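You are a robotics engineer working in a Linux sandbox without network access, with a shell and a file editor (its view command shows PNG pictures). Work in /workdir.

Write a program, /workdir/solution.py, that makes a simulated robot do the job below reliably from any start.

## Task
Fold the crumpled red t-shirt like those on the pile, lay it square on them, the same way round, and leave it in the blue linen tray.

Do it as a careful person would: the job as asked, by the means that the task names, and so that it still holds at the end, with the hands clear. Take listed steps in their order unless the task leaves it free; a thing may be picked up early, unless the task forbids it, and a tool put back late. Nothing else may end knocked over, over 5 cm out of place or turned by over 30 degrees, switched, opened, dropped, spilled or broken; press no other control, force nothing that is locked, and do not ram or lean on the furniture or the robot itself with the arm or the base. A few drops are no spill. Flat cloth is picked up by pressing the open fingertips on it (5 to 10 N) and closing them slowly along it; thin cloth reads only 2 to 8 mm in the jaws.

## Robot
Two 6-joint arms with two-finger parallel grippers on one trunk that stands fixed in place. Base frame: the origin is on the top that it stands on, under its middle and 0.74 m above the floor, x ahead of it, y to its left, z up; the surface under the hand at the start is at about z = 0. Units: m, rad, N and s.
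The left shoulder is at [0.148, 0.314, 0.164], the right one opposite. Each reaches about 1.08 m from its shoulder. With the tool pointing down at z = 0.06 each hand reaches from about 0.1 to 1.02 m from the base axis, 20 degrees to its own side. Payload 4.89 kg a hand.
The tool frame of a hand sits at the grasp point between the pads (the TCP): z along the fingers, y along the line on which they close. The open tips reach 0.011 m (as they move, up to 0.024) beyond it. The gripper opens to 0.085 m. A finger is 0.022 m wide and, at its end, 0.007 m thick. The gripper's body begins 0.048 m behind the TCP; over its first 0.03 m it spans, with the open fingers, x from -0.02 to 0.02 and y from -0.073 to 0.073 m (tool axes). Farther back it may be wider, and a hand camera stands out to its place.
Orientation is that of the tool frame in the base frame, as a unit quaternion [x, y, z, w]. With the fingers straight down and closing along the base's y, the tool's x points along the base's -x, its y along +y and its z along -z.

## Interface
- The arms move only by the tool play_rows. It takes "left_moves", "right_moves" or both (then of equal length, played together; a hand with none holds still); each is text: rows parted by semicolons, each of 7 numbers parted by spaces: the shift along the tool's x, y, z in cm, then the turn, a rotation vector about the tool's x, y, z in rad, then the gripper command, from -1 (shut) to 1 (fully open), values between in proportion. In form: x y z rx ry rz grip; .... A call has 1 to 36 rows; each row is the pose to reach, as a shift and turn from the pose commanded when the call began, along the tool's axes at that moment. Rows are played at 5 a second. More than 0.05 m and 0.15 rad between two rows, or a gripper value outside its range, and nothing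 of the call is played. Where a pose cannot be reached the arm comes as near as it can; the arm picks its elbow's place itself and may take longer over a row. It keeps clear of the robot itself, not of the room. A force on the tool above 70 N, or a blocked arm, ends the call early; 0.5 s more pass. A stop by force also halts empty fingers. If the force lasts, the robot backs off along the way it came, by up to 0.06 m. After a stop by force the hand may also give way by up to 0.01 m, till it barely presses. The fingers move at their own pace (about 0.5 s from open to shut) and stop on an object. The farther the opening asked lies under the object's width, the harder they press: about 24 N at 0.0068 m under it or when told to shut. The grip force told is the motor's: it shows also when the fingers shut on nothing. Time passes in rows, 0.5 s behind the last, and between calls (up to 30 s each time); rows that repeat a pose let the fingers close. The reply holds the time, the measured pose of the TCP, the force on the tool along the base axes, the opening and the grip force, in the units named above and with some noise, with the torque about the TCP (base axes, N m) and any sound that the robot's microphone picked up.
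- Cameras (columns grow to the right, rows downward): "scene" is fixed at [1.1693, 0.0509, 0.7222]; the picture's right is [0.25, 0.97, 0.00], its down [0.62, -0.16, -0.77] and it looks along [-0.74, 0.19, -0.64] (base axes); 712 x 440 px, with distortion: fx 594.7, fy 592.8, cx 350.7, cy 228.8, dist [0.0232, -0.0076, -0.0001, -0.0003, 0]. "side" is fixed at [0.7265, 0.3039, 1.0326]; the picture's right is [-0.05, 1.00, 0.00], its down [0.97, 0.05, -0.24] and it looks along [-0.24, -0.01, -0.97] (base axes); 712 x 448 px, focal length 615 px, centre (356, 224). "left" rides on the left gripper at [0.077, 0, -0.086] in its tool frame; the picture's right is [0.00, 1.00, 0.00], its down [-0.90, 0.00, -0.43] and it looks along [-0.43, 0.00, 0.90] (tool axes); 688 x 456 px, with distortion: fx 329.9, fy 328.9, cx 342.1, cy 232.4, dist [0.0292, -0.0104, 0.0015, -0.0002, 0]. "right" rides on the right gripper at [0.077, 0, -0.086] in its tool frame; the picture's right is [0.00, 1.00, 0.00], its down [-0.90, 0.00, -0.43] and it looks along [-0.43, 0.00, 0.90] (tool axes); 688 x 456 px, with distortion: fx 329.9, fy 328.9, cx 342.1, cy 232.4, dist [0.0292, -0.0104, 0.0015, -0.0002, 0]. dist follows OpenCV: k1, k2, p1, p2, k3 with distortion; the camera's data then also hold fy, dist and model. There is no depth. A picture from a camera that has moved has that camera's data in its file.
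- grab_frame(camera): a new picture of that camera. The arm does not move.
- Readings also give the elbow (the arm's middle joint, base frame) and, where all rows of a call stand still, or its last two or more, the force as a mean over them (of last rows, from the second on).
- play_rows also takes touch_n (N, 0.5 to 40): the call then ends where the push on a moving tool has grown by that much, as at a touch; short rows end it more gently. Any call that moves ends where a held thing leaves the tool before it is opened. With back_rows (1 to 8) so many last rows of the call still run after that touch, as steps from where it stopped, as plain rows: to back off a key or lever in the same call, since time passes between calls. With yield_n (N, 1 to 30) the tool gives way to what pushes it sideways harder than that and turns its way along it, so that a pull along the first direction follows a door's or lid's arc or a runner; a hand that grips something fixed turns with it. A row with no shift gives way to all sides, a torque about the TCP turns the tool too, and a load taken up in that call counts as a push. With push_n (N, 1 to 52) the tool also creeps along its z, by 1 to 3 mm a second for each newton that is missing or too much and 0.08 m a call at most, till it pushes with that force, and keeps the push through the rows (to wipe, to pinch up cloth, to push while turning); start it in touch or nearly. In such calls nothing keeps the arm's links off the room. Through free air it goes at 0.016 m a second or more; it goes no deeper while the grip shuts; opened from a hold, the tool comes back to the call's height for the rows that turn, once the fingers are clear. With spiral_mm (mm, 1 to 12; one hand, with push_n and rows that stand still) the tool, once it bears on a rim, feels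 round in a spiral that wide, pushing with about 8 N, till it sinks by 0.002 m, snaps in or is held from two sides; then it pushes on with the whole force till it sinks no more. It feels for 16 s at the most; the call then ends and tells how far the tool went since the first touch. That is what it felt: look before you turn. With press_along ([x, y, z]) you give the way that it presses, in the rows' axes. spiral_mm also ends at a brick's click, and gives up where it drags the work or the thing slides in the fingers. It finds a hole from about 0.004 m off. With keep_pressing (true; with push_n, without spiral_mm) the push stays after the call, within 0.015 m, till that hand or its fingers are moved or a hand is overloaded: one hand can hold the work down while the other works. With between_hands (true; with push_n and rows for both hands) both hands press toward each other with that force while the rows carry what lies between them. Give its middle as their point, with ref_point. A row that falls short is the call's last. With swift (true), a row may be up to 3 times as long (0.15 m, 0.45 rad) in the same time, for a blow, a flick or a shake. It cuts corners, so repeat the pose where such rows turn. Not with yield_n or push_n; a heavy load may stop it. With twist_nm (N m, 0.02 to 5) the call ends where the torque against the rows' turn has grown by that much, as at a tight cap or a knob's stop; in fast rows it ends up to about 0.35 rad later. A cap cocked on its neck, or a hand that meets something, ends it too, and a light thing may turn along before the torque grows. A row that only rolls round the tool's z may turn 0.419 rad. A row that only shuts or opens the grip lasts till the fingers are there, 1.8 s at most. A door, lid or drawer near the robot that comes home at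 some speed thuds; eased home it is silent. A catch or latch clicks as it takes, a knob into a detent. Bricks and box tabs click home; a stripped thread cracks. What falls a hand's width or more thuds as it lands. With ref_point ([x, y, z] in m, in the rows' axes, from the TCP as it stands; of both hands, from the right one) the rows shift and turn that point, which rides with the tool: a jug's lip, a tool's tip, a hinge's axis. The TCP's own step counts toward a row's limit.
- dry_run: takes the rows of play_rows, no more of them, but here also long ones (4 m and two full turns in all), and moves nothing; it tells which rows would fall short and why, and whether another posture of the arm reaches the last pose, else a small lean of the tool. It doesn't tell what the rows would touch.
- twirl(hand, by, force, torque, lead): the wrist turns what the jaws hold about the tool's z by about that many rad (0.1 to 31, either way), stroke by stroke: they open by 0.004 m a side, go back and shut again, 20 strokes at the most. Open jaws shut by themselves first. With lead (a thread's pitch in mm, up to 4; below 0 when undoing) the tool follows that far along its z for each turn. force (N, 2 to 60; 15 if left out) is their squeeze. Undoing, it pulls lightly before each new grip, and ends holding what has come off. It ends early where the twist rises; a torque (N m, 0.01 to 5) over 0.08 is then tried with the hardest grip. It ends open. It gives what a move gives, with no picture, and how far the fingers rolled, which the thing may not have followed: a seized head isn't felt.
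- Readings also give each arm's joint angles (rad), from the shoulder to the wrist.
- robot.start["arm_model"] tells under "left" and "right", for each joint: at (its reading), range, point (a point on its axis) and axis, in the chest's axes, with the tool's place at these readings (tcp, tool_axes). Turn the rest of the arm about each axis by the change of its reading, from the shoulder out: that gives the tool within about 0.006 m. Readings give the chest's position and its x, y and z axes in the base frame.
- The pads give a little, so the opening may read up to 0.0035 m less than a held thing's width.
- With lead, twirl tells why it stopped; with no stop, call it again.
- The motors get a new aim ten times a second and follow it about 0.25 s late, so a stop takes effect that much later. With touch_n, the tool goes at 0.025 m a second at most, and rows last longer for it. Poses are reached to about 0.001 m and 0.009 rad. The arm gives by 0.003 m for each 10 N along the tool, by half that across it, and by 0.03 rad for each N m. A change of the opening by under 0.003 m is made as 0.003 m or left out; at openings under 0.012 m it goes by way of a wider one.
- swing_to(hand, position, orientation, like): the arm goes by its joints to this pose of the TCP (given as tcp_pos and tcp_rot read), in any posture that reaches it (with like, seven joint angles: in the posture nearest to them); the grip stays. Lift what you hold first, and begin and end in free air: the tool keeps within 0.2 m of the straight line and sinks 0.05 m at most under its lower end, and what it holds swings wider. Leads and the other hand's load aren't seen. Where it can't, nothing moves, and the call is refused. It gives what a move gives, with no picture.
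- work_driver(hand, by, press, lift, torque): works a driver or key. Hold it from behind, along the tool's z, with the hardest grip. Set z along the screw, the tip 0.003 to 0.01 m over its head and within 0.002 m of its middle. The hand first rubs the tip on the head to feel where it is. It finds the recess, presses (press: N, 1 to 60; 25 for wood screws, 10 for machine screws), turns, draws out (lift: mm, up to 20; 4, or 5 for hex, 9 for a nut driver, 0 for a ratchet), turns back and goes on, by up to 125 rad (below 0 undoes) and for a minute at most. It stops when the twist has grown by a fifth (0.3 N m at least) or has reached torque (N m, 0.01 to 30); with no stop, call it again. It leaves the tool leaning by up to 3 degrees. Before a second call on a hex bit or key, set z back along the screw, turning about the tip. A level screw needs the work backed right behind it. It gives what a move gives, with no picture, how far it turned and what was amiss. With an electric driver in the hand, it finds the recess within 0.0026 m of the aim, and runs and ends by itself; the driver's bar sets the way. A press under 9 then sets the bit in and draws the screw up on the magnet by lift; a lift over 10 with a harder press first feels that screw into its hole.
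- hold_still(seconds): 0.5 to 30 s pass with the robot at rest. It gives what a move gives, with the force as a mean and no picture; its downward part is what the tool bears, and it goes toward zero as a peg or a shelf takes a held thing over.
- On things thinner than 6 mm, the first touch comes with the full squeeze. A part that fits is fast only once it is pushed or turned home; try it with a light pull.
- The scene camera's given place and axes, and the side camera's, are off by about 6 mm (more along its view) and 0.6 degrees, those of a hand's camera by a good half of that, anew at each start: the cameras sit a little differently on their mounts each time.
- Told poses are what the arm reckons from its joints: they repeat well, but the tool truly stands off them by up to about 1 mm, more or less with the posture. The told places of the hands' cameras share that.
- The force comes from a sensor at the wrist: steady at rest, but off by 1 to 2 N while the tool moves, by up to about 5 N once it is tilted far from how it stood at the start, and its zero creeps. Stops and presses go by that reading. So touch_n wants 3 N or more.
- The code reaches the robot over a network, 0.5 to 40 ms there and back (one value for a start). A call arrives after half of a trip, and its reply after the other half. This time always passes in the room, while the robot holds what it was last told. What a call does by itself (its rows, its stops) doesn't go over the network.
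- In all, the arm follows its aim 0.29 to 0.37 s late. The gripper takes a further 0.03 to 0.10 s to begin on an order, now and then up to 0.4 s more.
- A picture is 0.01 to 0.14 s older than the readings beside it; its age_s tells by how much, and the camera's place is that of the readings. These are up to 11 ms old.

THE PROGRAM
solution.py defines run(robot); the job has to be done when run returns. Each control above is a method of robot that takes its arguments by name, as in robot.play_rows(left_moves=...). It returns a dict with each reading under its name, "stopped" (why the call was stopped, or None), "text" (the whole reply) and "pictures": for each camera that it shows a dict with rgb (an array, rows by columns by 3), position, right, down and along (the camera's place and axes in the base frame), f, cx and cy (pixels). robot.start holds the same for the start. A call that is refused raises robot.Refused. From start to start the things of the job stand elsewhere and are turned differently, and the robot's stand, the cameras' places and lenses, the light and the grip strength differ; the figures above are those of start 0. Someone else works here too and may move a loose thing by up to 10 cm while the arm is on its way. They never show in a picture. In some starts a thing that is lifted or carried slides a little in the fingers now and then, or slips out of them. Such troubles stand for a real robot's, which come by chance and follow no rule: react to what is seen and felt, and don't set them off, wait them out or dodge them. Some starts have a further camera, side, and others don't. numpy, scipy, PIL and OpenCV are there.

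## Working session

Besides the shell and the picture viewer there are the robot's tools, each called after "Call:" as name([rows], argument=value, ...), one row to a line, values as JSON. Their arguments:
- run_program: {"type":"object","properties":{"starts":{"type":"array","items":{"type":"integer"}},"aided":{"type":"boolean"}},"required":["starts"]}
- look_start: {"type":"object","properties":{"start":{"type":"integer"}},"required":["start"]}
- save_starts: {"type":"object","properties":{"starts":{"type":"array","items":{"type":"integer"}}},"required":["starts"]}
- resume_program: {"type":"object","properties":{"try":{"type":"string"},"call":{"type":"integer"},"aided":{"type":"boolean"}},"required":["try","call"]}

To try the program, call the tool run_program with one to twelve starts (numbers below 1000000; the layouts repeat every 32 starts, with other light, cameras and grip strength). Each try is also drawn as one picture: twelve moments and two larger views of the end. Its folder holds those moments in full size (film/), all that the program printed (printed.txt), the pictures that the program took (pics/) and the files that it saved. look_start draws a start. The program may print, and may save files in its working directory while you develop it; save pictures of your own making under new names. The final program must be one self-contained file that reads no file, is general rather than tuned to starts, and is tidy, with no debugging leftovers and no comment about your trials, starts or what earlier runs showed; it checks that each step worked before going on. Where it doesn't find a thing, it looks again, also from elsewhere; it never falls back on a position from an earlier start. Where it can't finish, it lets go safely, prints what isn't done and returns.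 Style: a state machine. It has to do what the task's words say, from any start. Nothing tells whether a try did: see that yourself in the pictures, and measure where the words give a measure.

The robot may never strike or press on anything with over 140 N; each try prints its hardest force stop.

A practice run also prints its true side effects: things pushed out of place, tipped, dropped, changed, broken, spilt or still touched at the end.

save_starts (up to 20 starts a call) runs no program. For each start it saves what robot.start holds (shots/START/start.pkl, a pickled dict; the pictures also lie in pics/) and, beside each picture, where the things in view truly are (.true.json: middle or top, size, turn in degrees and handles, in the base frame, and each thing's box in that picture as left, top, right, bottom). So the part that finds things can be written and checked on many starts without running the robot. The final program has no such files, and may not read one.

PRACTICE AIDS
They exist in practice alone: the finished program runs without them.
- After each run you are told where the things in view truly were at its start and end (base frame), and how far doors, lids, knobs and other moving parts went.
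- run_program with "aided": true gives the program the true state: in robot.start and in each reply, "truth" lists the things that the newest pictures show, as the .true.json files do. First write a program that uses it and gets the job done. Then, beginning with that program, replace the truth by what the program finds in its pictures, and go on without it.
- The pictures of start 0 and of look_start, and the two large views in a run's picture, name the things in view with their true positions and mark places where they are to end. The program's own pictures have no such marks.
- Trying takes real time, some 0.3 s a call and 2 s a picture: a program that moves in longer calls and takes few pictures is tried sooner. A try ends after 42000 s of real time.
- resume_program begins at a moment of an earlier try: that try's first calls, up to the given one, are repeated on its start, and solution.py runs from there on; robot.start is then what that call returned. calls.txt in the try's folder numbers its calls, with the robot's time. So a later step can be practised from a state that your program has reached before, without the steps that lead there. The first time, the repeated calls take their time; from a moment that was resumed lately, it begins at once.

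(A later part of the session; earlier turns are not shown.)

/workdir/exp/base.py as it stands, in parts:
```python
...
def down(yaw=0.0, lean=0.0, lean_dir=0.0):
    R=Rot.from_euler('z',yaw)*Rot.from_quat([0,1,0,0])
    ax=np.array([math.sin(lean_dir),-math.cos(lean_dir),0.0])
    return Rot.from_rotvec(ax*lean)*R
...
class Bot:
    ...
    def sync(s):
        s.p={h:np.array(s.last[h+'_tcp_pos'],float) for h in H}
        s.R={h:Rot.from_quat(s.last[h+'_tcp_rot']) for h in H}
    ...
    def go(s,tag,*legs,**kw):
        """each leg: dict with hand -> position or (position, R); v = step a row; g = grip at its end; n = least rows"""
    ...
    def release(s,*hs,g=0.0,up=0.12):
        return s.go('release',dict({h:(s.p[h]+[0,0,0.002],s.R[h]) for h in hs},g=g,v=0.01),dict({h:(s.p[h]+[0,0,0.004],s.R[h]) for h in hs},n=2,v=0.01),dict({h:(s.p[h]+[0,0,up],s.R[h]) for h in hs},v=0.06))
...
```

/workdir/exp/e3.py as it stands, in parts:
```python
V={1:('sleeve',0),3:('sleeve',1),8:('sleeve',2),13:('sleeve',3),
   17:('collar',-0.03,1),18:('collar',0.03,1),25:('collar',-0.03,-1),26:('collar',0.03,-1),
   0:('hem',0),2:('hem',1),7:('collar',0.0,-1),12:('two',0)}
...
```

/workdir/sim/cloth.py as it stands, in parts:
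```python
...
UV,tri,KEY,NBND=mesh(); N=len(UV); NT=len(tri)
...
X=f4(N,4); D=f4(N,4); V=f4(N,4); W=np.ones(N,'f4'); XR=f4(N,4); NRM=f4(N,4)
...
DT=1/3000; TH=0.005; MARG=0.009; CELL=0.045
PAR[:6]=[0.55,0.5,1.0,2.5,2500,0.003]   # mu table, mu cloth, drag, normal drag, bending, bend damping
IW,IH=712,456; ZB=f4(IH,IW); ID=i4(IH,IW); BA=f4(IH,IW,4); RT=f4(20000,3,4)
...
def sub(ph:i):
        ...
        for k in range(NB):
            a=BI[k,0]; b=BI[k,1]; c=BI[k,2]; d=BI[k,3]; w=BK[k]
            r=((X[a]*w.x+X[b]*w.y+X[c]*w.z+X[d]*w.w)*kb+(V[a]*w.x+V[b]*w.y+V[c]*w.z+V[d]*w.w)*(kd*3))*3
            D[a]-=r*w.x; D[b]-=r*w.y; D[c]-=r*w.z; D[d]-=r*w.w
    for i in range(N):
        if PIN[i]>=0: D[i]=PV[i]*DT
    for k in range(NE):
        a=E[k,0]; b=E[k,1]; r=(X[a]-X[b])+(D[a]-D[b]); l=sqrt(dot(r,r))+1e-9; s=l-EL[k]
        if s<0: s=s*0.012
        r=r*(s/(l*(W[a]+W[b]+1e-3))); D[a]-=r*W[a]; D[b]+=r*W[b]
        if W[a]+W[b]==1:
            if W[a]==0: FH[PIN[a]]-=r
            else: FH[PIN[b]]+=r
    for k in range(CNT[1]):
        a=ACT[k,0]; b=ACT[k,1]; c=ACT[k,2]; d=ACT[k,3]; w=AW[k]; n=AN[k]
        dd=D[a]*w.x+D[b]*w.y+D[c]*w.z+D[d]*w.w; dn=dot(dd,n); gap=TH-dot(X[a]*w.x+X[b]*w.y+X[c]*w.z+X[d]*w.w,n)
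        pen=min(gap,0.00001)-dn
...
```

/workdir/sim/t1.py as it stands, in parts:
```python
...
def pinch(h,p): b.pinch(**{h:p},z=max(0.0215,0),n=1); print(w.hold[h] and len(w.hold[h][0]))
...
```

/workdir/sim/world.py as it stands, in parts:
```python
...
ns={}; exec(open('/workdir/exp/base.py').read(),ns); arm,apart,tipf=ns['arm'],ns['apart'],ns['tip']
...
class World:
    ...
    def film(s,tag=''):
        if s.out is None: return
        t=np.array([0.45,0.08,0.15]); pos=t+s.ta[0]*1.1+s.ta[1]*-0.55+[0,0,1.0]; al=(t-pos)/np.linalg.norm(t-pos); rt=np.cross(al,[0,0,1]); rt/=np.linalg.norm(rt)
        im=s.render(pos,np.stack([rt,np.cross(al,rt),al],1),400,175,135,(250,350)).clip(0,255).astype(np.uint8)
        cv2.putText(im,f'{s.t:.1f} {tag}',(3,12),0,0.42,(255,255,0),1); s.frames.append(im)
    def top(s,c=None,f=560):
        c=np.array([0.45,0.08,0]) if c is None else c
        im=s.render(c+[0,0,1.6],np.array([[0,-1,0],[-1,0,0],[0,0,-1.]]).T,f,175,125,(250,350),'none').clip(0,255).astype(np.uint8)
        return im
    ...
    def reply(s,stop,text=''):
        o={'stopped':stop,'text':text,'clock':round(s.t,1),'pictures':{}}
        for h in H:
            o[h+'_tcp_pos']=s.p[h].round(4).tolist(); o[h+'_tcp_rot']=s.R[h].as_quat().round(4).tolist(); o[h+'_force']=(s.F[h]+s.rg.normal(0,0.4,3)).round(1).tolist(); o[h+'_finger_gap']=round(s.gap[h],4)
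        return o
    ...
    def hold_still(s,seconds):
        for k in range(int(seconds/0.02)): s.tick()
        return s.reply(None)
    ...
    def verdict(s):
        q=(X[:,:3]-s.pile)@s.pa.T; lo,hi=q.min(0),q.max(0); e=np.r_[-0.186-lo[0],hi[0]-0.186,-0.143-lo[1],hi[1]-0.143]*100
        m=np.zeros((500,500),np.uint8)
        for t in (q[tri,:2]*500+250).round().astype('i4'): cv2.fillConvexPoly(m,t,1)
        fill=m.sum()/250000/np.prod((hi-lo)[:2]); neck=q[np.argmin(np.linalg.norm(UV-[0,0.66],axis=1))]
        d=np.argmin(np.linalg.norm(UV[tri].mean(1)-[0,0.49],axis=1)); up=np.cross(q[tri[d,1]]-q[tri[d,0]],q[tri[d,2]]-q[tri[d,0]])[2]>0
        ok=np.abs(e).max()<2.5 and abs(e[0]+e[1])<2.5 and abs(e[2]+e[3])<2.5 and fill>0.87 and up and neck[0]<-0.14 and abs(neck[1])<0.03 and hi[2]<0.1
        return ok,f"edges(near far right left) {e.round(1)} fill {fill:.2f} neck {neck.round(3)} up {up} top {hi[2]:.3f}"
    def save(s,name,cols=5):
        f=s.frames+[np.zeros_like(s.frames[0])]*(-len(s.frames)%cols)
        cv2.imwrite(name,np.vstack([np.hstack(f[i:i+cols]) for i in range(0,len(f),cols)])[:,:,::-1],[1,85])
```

View /workdir/view/o.jpg

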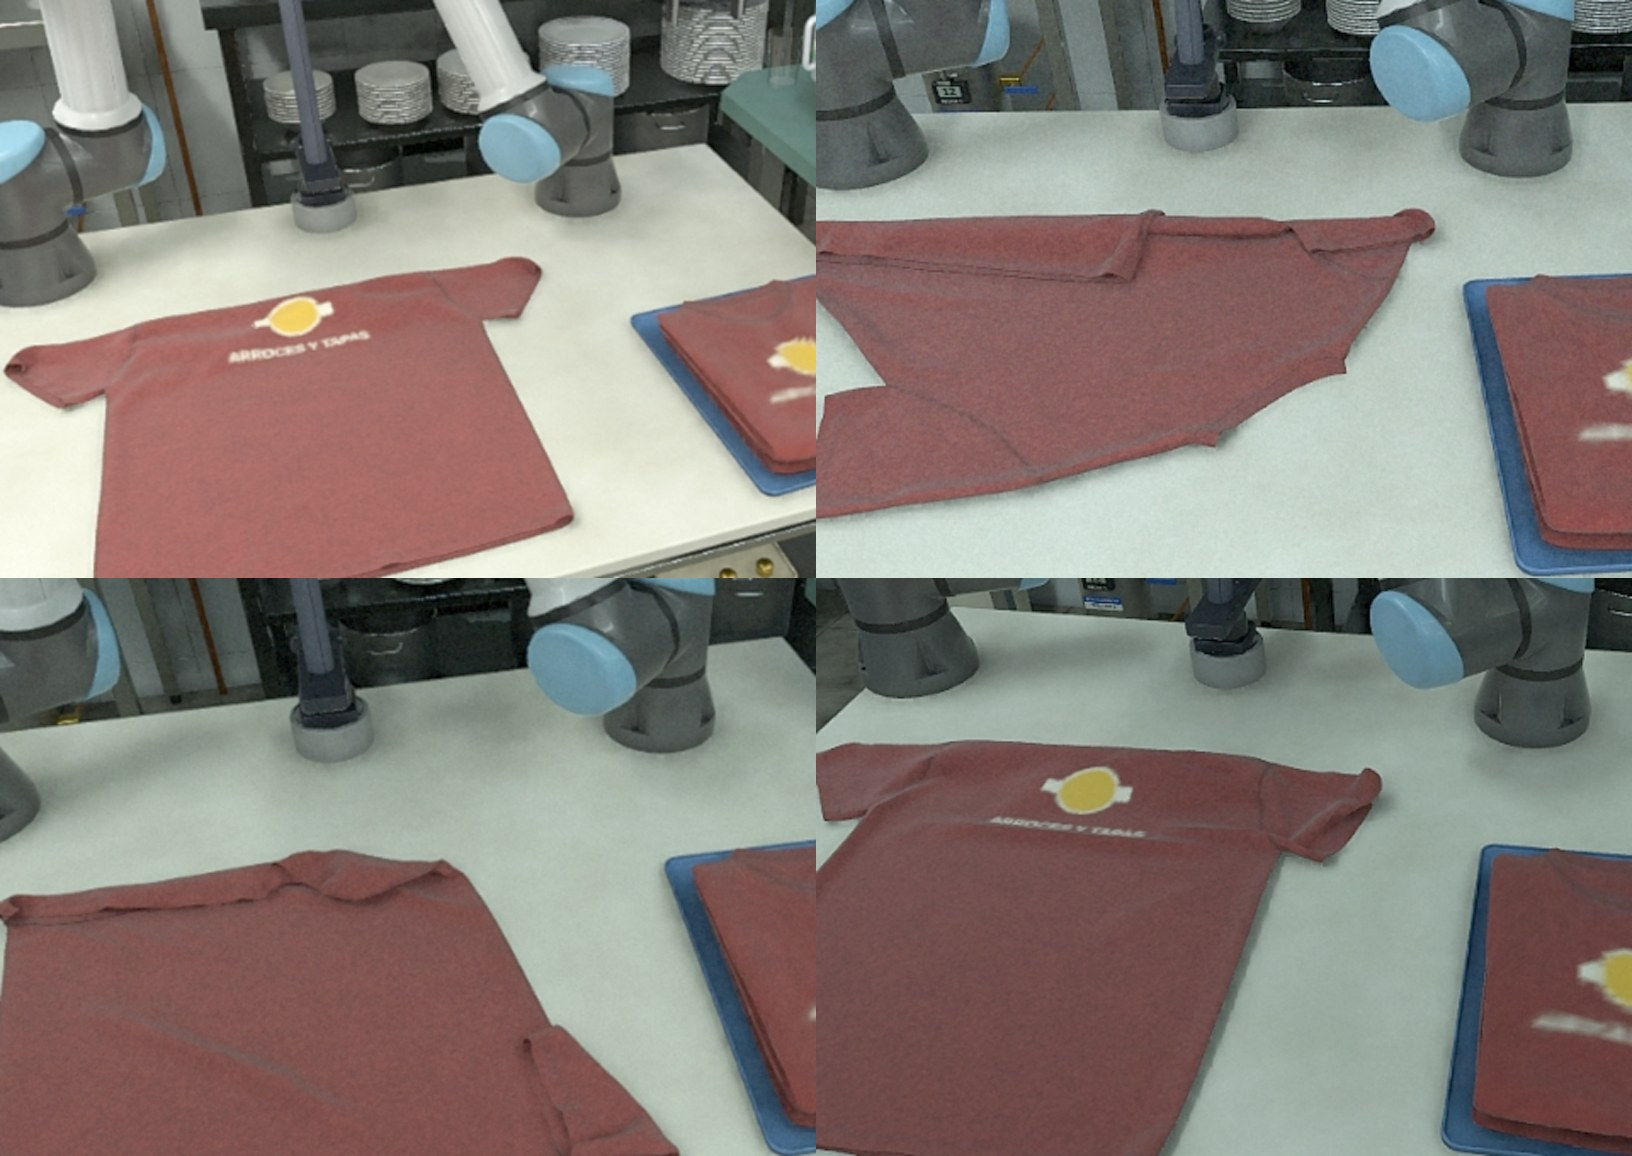

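```bash
cd /workdir/sim; cat > t3.py <<'E'
from world import *
out=[]
for kb in (2500,600):
  for ins in (0.015,0.035,0.05,0.065):
    w=World(0,out=1); w.every=99; b=ns['Bot'](w); b.log=lambda *a:None; down=ns['down']; C.PAR[4]=kb
    X[:,0]=0.45+UV[:,0]; X[:,1]=-0.4+UV[:,1]; X[:,2]=0.003; V[:]=0
    def L(x,z,ww=0.61,yaw=1.57,yc=-0.08,**k):
        b.yaw={'left':yaw,'right':-yaw}; return dict(right=[x,yc-ww/2,z],left=[x,yc+ww/2,z],dir=0,**k)
    b.go('c',L(0.59,0.15)); w.frames=[]; b.pinch(right=[0.593,-0.385],left=[0.593,0.225],n=1)
    b.go('lift',L(0.59,0.08,v=0.04),L(0.62,0.55,v=0.07))
    b.go('z',L(0.62,0.52,v=0.04),L(0.45,0.38,v=0.05),L(0.33,0.33,v=0.05),L(0.35,0.31,v=0.03),L(0.5,0.2,v=0.05),L(0.635,0.03,v=0.05)); b.release('left','right'); hs=X[:,2].max()
    d=X[np.argmin(np.linalg.norm(UV-[0,0.303],axis=1))]; m=np.abs(X[:,1]-d[1])<0.02; x0,x1=X[m,0].min(),X[m,0].max()
    def M(c,a,z,ww,**k):
        e=np.array([math.cos(a),math.sin(a),0]); b.yaw={'left':a+3.14,'right':a}; return dict(left=(np.array([*c,z])+e*ww/2,down(a+3.14,0.2,a+3.14)),right=(np.array([*c,z])-e*ww/2,down(a,0.2,a)),**k)
    c=[(x0+x1)/2,d[1]]; ww=x1-x0-2*ins; ns['apart']=lambda a,b:1
    b.go('c',M(c,0,0.15,ww,g=0),M(c,0,0.024,ww,v=0.04),M(c,0,0.024,ww,g=-1),M(c,0,0.026,ww,n=3))
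    b.go('lift',M(c,0,0.45,ww,v=0.07),M([0.42,0.1],0.8,0.45,ww,v=0.06),M([0.36,0.38],1.57,0.45,ww,v=0.06))
    P=w.pile
    b.go('lay',M([P[0]-0.2,P[1]],1.57,0.45,ww,v=0.04)); w.film()
    b.go('lay',M([P[0]-0.05,P[1]],1.57,0.3,ww,v=0.05),M([P[0]+0.165,P[1]],1.57,0.08,ww,v=0.05));  b.release('left','right'); w.hold_still(0.5)
    out.append(np.vstack([w.frames[-1],w.top(P,800)]))
    print(kb,ins,'strip h %.3f w %.3f'%(hs,x1-x0),w.verdict())
cv2.imwrite('/workdir/view/o.jpg',np.vstack([np.hstack(out[:4]),np.hstack(out[4:])])[:,:,::-1])
E
time python3 t3.py
```

```text
2500 0.015 strip h 0.031 w 0.276 (np.False_, 'edges(near far right left) [ 1.7 -1.   8.7  7. ] fill 0.81 neck [-0.188 -0.01   0.012] up True top 0.090')
2500 0.035 strip h 0.031 w 0.276 (np.False_, 'edges(near far right left) [ 2.7 -1.5  9.1  8.3] fill 0.77 neck [-0.197 -0.003  0.01 ] up True top 0.094')
2500 0.05 strip h 0.031 w 0.276 (np.False_, 'edges(near far right left) [ 4.6 -2.7  9.7  5.5] fill 0.76 neck [-0.217 -0.047  0.003] up True top 0.101')
2500 0.065 strip h 0.031 w 0.276 (np.False_, 'edges(near far right left) [ 2.1 -2.1  6.5  5.6] fill 0.75 neck [-0.198  0.02   0.008] up True top 0.095')
600 0.015 strip h 0.031 w 0.282 (np.False_, 'edges(near far right left) [ 1.3 -1.1  7.8  6. ] fill 0.79 neck [-0.184 -0.01   0.012] up True top 0.090')
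600 0.035 strip h 0.031 w 0.282 (np.False_, 'edges(near far right left) [ 2.2 -3.6  7.7  5.7] fill 0.79 neck [-0.198  0.011  0.002] up True top 0.089')
600 0.05 strip h 0.031 w 0.282 (np.False_, 'edges(near far right left) [ 2.4 -2.2  5.   6.5] fill 0.80 neck [-0.202  0.007  0.014] up True top 0.090')
600 0.065 strip h 0.031 w 0.282 (np.False_, 'edges(near far right left) [ 0.7 -2.9  5.8  3.9] fill 0.75 neck [-0.174  0.016  0.022] up True top 0.081')
real	0m51.256s
user	0m50.749s
sys	0m0.318s
```

View /workdir/view/o.jpg

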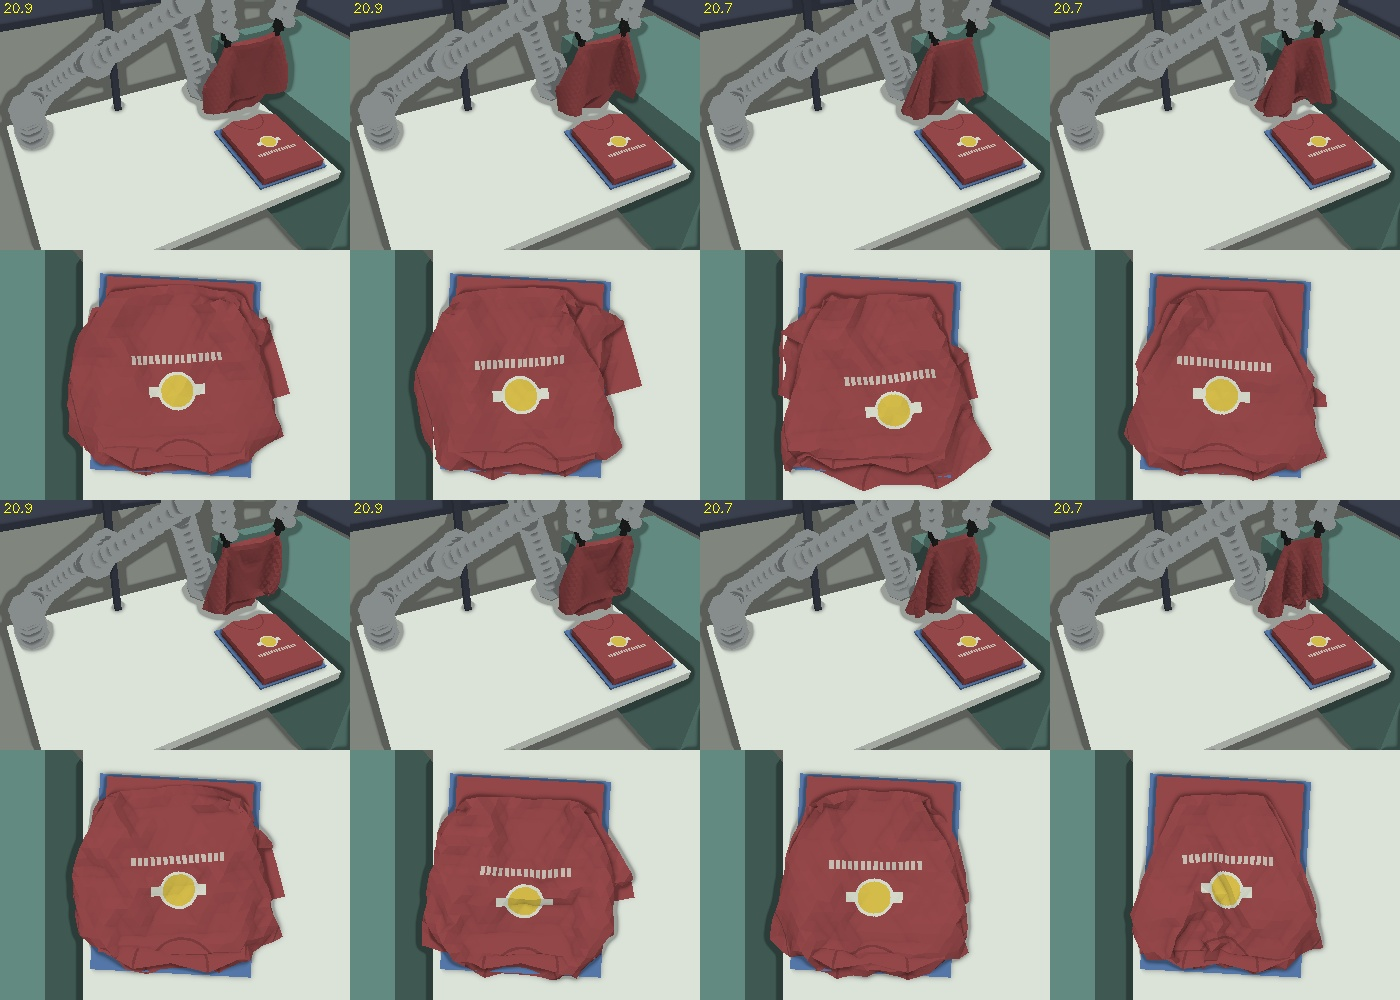

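```bash
cd /workdir/sim; sed -i 's/if s<0: s=s\*0.012/if s<0: s=s*PAR[6]/; s/PAR\[:6\]=\[0.55,0.5,1.0,2.5,2500,0.003\]/PAR[:7]=[0.55,0.5,1.0,2.5,1500,0.003,0.002]/' cloth.py
cat > t4.py <<'E'
from world import *
w=World(22,out=1); w.every=1.7; b=ns['Bot'](w); b.log=lambda *a:None; down=ns['down']; ns['apart']=lambda a,b:1
X[:,0]=0.5+UV[:,0]; X[:,1]=0.2-UV[:,1]; X[:,2]=0.003; V[:]=0   # face down, collar at -y, side A (u<0) near
P=lambda h,x,y,z,yaw=1.57:{h:([x,y,z],down(yaw if h=='left' else -yaw))}
def two(l,r,**k): return dict(P('left',*l),**P('right',*r),**k)
def take(pts,z=0.0215,**k):
    at=lambda zz,**k:dict({h:([p[0],p[1],zz],down(p[2])) for h,p in pts.items()},**k)
    b.go('p',at(0.1,g=0),at(z,v=0.04),at(z,g=-1),at(z+0.002,n=3)); print([w.hold[h] and len(w.hold[h][0]) for h in H])
take(dict(left=(0.27,0.188,1.57),right=(0.16,-0.325,-1.57))); w.frames=[]
xf=0.357
legs=[two((xf-0.087*math.cos(a),0.188,0.025+0.075*math.sin(a)),(xf-0.197*math.cos(a),-0.325,0.025+0.16*math.sin(a)),v=0.045) for a in np.linspace(0,math.pi,9)[1:]]
legs[-1]=two((xf+0.08,0.188,0.03),(xf+0.19,-0.325,0.035),v=0.045)
b.go('f',*legs); b.release('left','right'); w.frames.append(w.top())
x0=np.percentile(X[:,0],1); print(x0)
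b.go('away',P('left',0.45,0.35,0.25))
take(dict(right=(x0+0.012,0.188,-1.57)))
y0=0.188; y1=0.2-0.6
b.go('h',*[dict(P('right',x0+0.012,(y0+y1)/2+(y0-y1)/2*math.cos(a),0.035+0.2*math.sin(a)),v=0.08) for a in np.linspace(0,math.pi,9)[1:]])
b.go('re',dict(P('right',x0+0.012,y1,0.026),v=0.02),dict(P('right',x0+0.012,y1,0.026),g=0,n=2),dict(P('right',x0+0.012,y1,0.024),n=2),dict(P('right',x0+0.012,y1,0.024),g=-1),dict(P('right',x0+0.012,y1,0.026),n=3)); w.frames.append(w.top())
m=X[:,0]<x0+0.035; yf=X[m,1].max(); xx=X[m&(X[:,1]>yf-0.04),0].min(); print(yf,xx)
take(dict(left=(xx+0.012,yf-0.018,1.57)),z=0.024); ww=np.linalg.norm(b.p['left']-b.p['right'])+0.005; print(ww)
def M(c,a,z,**k):
    e=np.array([math.cos(a),math.sin(a),0]); return dict(left=(np.array([*c,z])+e*ww/2,down(a)),right=(np.array([*c,z])-e*ww/2,down(a+math.pi)),**k)
c=(b.p['left']+b.p['right'])[:2]/2; p=w.pile; xm=p[0]+0.186-0.018-ww/2
b.go('lift',M(c+[0.1,0],1.57,0.25,v=0.06),M(c+[0.2,0],1.57,0.58,v=0.07),M([xm,p[1]-0.1],0,0.58,v=0.06)); w.hold_still(1); w.film()
zt=0.043+0.02
b.go('z',M([xm,p[1]-0.08],0,zt+0.49,v=0.03),M([xm,p[1]+0.15],0,zt+0.29,v=0.04),M([xm,p[1]+0.15],0,zt+0.27,v=0.04),M([xm,p[1]+0.02],0,zt+0.18,v=0.04),M([xm,p[1]-0.131],0,zt+0.025,v=0.04)); b.release('left','right'); w.hold_still(0.5)
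w.frames.append(w.top(p,800)); print(w.verdict()); w.save('/workdir/view/o.jpg',5)
E
time python3 t4.py
```

```text
[None, None]
0.1875165
[None, None]
-0.2050004 0.19916677
[None, None]
0.18238627342610253
(np.False_, 'edges(near far right left) [ 31.5   2.   70.9 -30.4] fill 0.33 neck [-0.14  -0.837  0.002] up False top 0.003')
real	0m5.753s
user	0m5.537s
sys	0m0.180s
```

View /workdir/view/o.jpg

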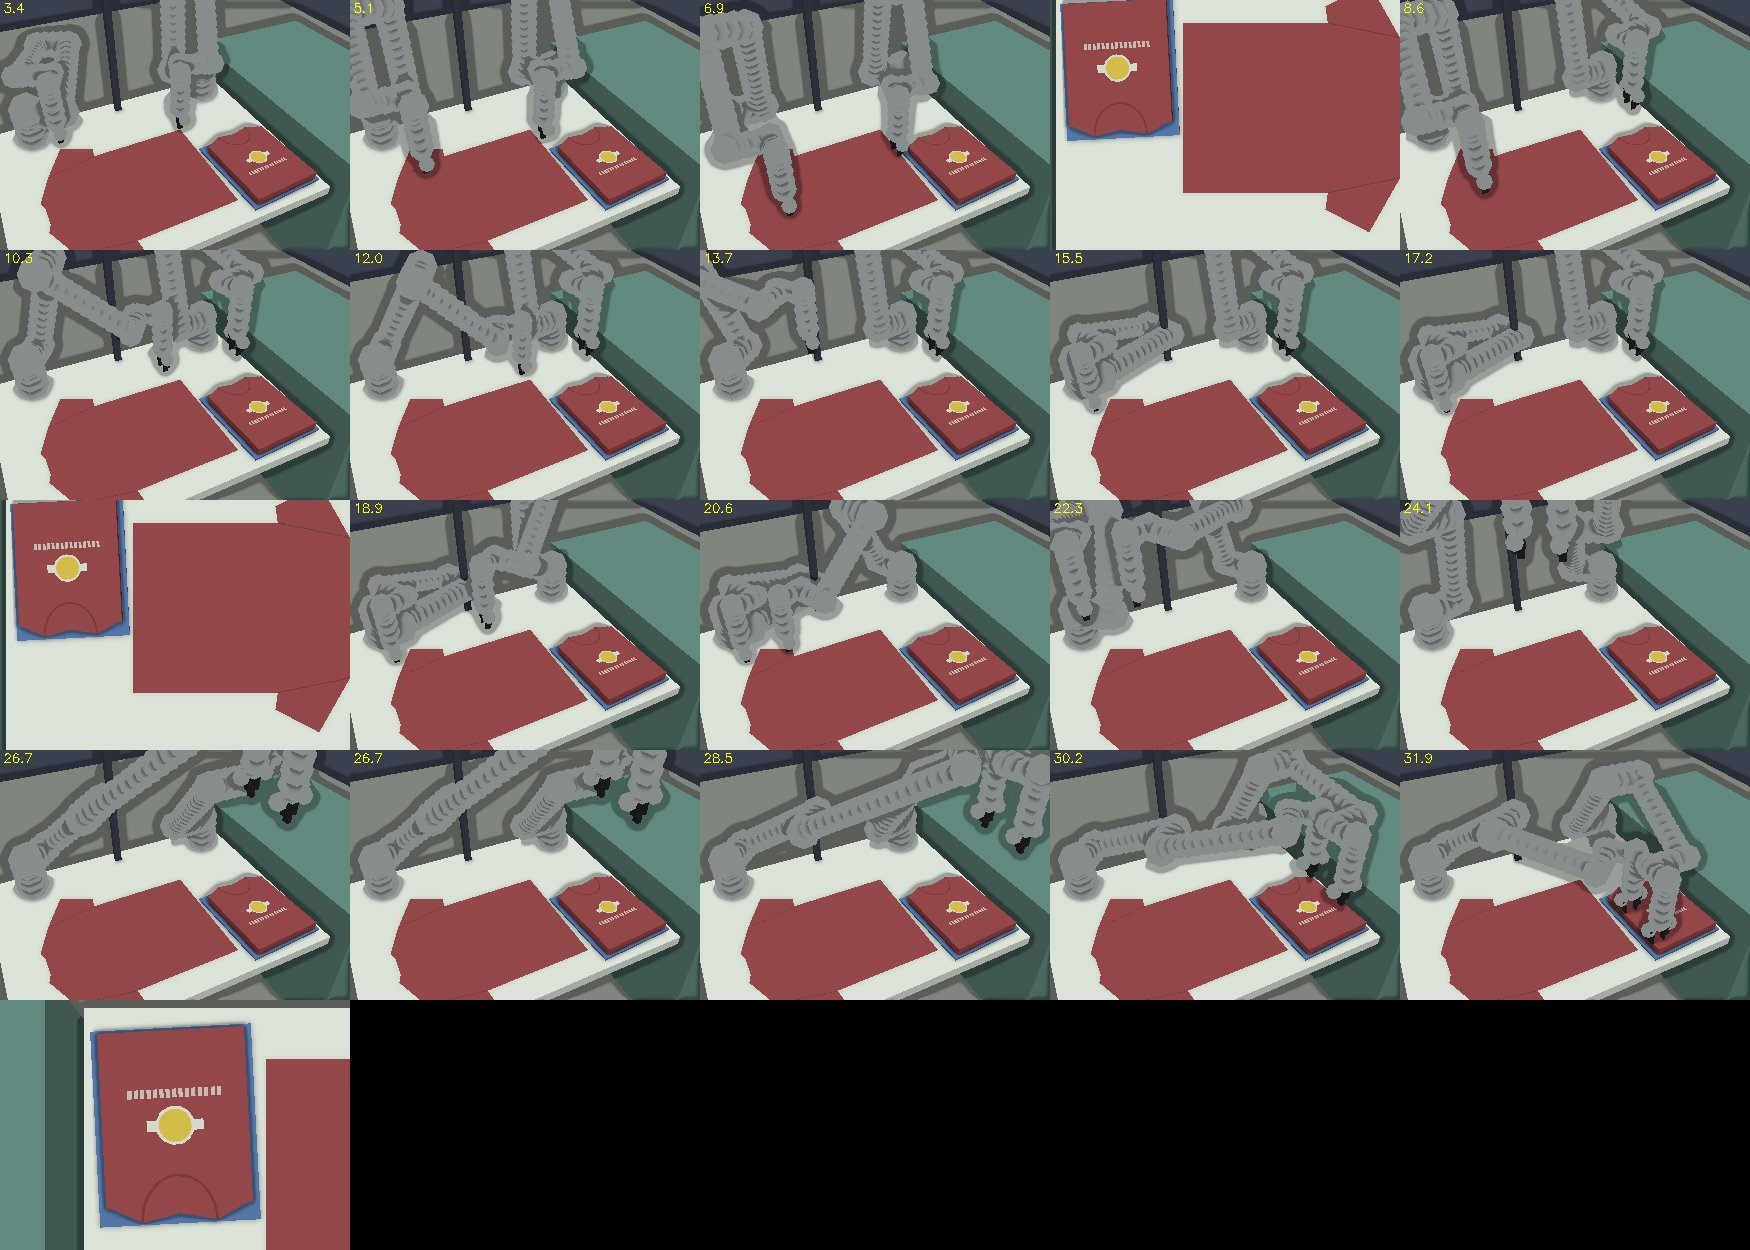

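```bash
cd /workdir/sim; sed -i 's/at(z,v=0.04),at(z,g=-1)/at(z,v=0.04),at(z,n=2),at(z,g=-1)/; s/w.every=1.7/w.every=2.4/' t4.py; time python3 t4.py
```

```text
[5, 4]
0.3673759
[None, 8]
-0.123454876 0.3623963
[11, 22]
0.263648332683588
(np.False_, 'edges(near far right left) [-2.7  4.4  5.5 -2.9] fill 0.84 neck [-0.149 -0.029  0.045] up True top 0.076')
real	0m14.187s
user	0m14.104s
sys	0m0.134s
```

View /workdir/view/o.jpg

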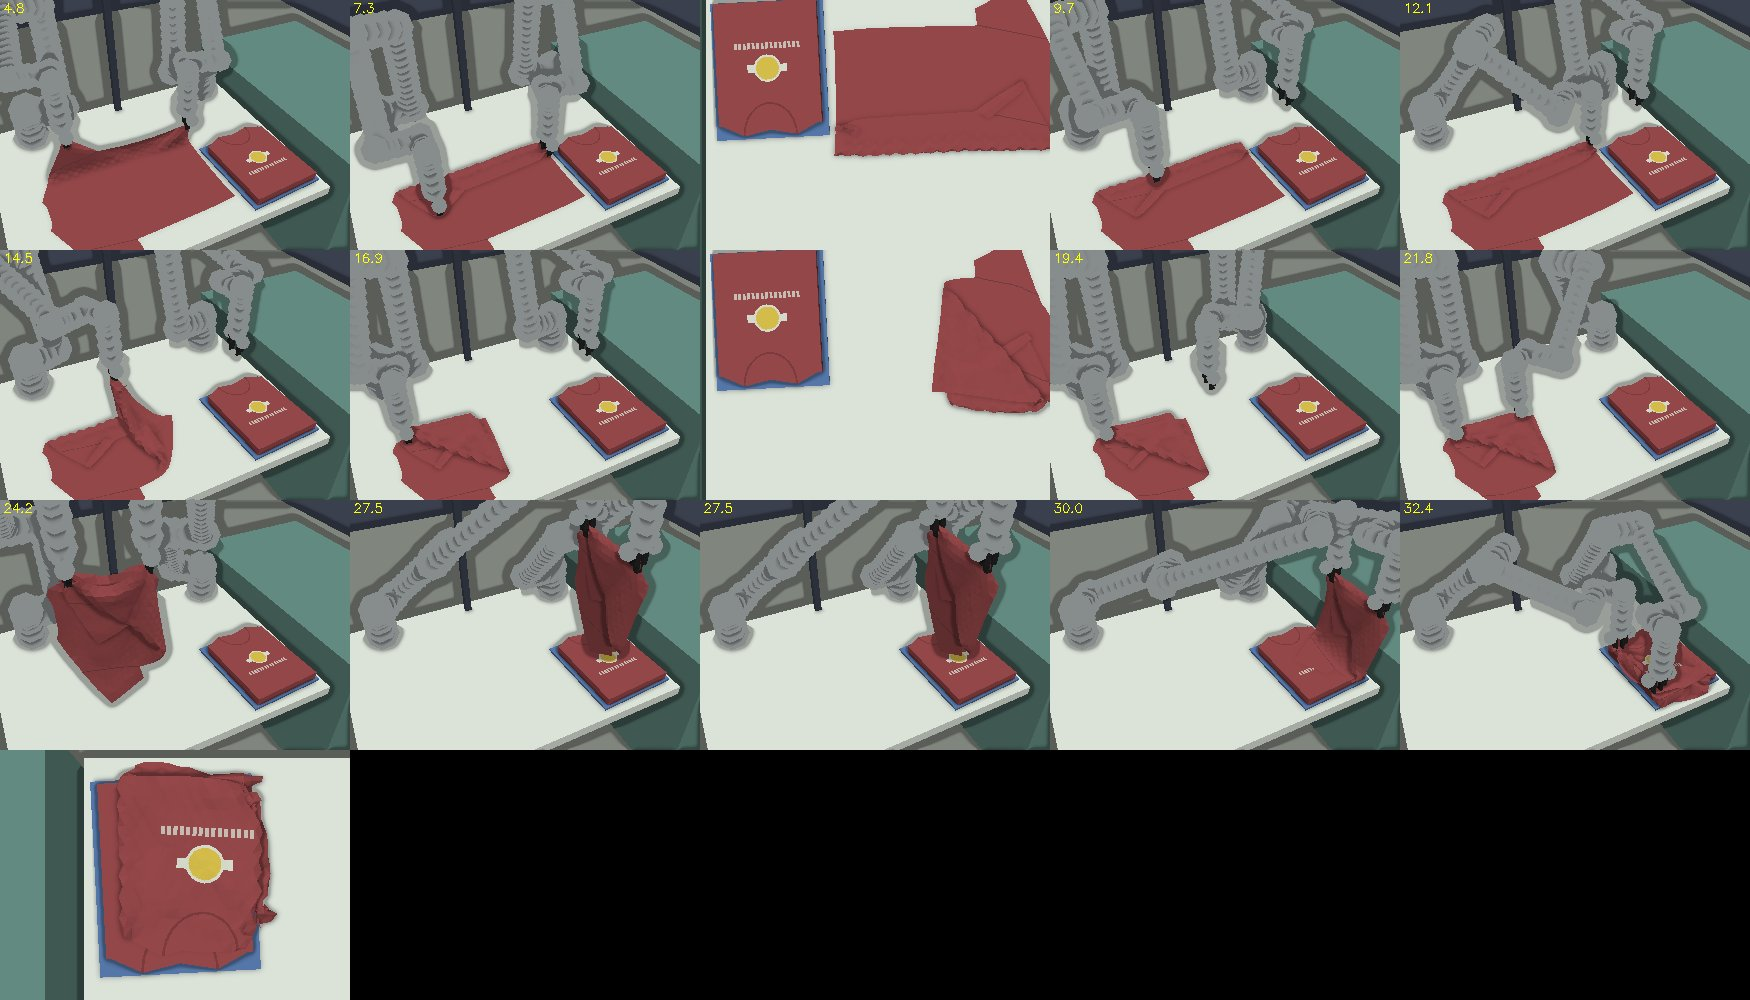

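```bash
cd /workdir/sim; cat > t5.py <<'E'
from world import *
w=World(22,out=1); w.every=99; b=ns['Bot'](w); b.log=lambda *a:None; down=ns['down']; ns['apart']=lambda a,b:1
X[:,0]=0.5+UV[:,0]; X[:,1]=0.2-UV[:,1]; X[:,2]=0.003; V[:]=0   # face down, collar at -y, side A (u<0) near
at=lambda u,v:X[np.argmin(np.linalg.norm(UV-[u,v],axis=1)),:3].astype(float)
P=lambda h,x,y,z,yaw=1.57:{h:([x,y,z],down(yaw if h=='left' else -yaw))}
def two(l,r,**k): return dict(P('left',*l),**P('right',*r),**k)
def take(pts,z=0.0215,**k):
    at=lambda zz,**k:dict({h:([p[0],p[1],zz],down(p[2])) for h,p in pts.items()},**k)
    b.go('p',at(0.1,g=0),at(z,v=0.04),at(z,n=2),at(z,g=-1),at(z+0.002,n=3))
take(dict(left=(0.27,0.188,1.57),right=(0.16,-0.325,-1.57))); w.frames=[]
xf=0.357
legs=[two((xf-0.087*math.cos(a),0.188,0.025+0.04*math.sin(a)),(xf-0.197*math.cos(a),-0.325,0.025+0.11*math.sin(a)),v=0.045) for a in np.linspace(0,math.pi,9)[1:]]
legs[-1]=two((xf+0.065,0.188,0.03),(xf+0.175,-0.325,0.035),v=0.045)
b.go('f',*legs); b.release('left','right'); w.frames.append(w.top(np.array([0.5,-0.1,0])))
x0=np.percentile(X[:,0],1); print(x0,at(0,.3)); hb=at(.242,0); y0=0.188; y1=0.2-0.6
take(dict(right=(x0+0.012,0.188,-1.57),left=(hb[0]-0.012,0.188,1.57)))
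b.go('h',*[two((hb[0]-0.012,(y0+y1)/2+(y0-y1)/2*math.cos(a),0.035+0.2*math.sin(a)),(x0+0.012,(y0+y1)/2+(y0-y1)/2*math.cos(a),0.035+0.2*math.sin(a)),v=0.08) for a in np.linspace(0,math.pi,9)[1:]])
b.release('left','right'); w.frames.append(w.top(np.array([0.5,-0.1,0])))
m=X[:,0]<x0+0.035; yf=X[m,1].max(); xx=X[m&(X[:,1]>yf-0.04),0].min(); print(yf,xx,yf-X[:,1].min()); S=X.copy(),V.copy(),dict(w.p),dict(w.R),dict(w.gap),dict(w.g); 
def M(c,a,z,**k):
    e=np.array([math.cos(a),math.sin(a),0]); return dict(left=(np.array([*c,z])+e*ww/2,down(a)),right=(np.array([*c,z])-e*ww/2,down(a+math.pi)),**k)
w.frames+=[w.frames[0]*0]*3
for pull,over in ((0.0,0.15),(0.012,0.15),(0.012,0.19)):
    X[:],V[:]=S[:2]; w.p,w.R,w.gap,w.g=map(dict,S[2:]); b.last=w.reply(None); b.sync()
    take(dict(left=(xx+0.01,yf-0.016,1.57),right=(x0+0.01,y1+0.003,-1.57)),z=0.024); ww=np.linalg.norm(b.p['left']-b.p['right'])+pull; print(ww)
    c=(b.p['left']+b.p['right'])[:2]/2; p=w.pile; xm=p[0]+0.186-0.018-ww/2
    b.go('lift',M(c+[0.1,0],1.57,0.25,v=0.06),M(c+[0.2,0],1.57,0.58,v=0.07),M([xm,p[1]-0.1],0,0.58,v=0.06)); w.hold_still(1); w.film(); print(w.F)
    zt=0.043+0.02
    b.go('z',M([xm,p[1]-0.08],0,zt+0.49,v=0.03),M([xm,p[1]+over],0,zt+0.29,v=0.04),M([xm,p[1]+over],0,zt+0.27,v=0.04)); w.film()
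    b.go('z',M([xm,p[1]+0.02],0,zt+0.18,v=0.04)); w.film(); b.go('z',M([xm,p[1]-0.121],0,zt+0.025,v=0.04)); w.film(); b.release('left','right'); w.hold_still(0.5)
    w.frames.append(w.top(p,800)); print(w.verdict())
w.save('/workdir/view/o.jpg',5)
E
time python3 t5.py
```

```text
0.35946283 [ 0.49245831 -0.09461623  0.0025    ]
-0.13232797 0.35489333 0.33331156
0.24874253757650702
{'left': array([-0.39538197, -0.011224  , -0.68245232]), 'right': array([ 0.3991206 , -0.02026769, -0.80176167])}
(np.False_, 'edges(near far right left) [-5.   1.9  2.7 -2.3] fill 0.87 neck [-0.126 -0.009  0.05 ] up True top 0.074')
0.260742537576507
{'left': array([-0.8832745 , -0.00635361, -0.68414508]), 'right': array([ 0.8833172 , -0.01831308, -0.80271829])}
(np.False_, 'edges(near far right left) [-3.7  0.8  3.1 -2.3] fill 0.88 neck [-0.135 -0.007  0.05 ] up True top 0.073')
0.260742537576507
{'left': array([-0.8832745 , -0.00635361, -0.68414508]), 'right': array([ 0.8833172 , -0.01831308, -0.80271829])}
(np.False_, 'edges(near far right left) [-3.7  0.9  3.3 -0.8] fill 0.87 neck [-0.134 -0.009  0.05 ] up True top 0.073')
real	0m27.676s
user	0m27.422s
sys	0m0.130s
```

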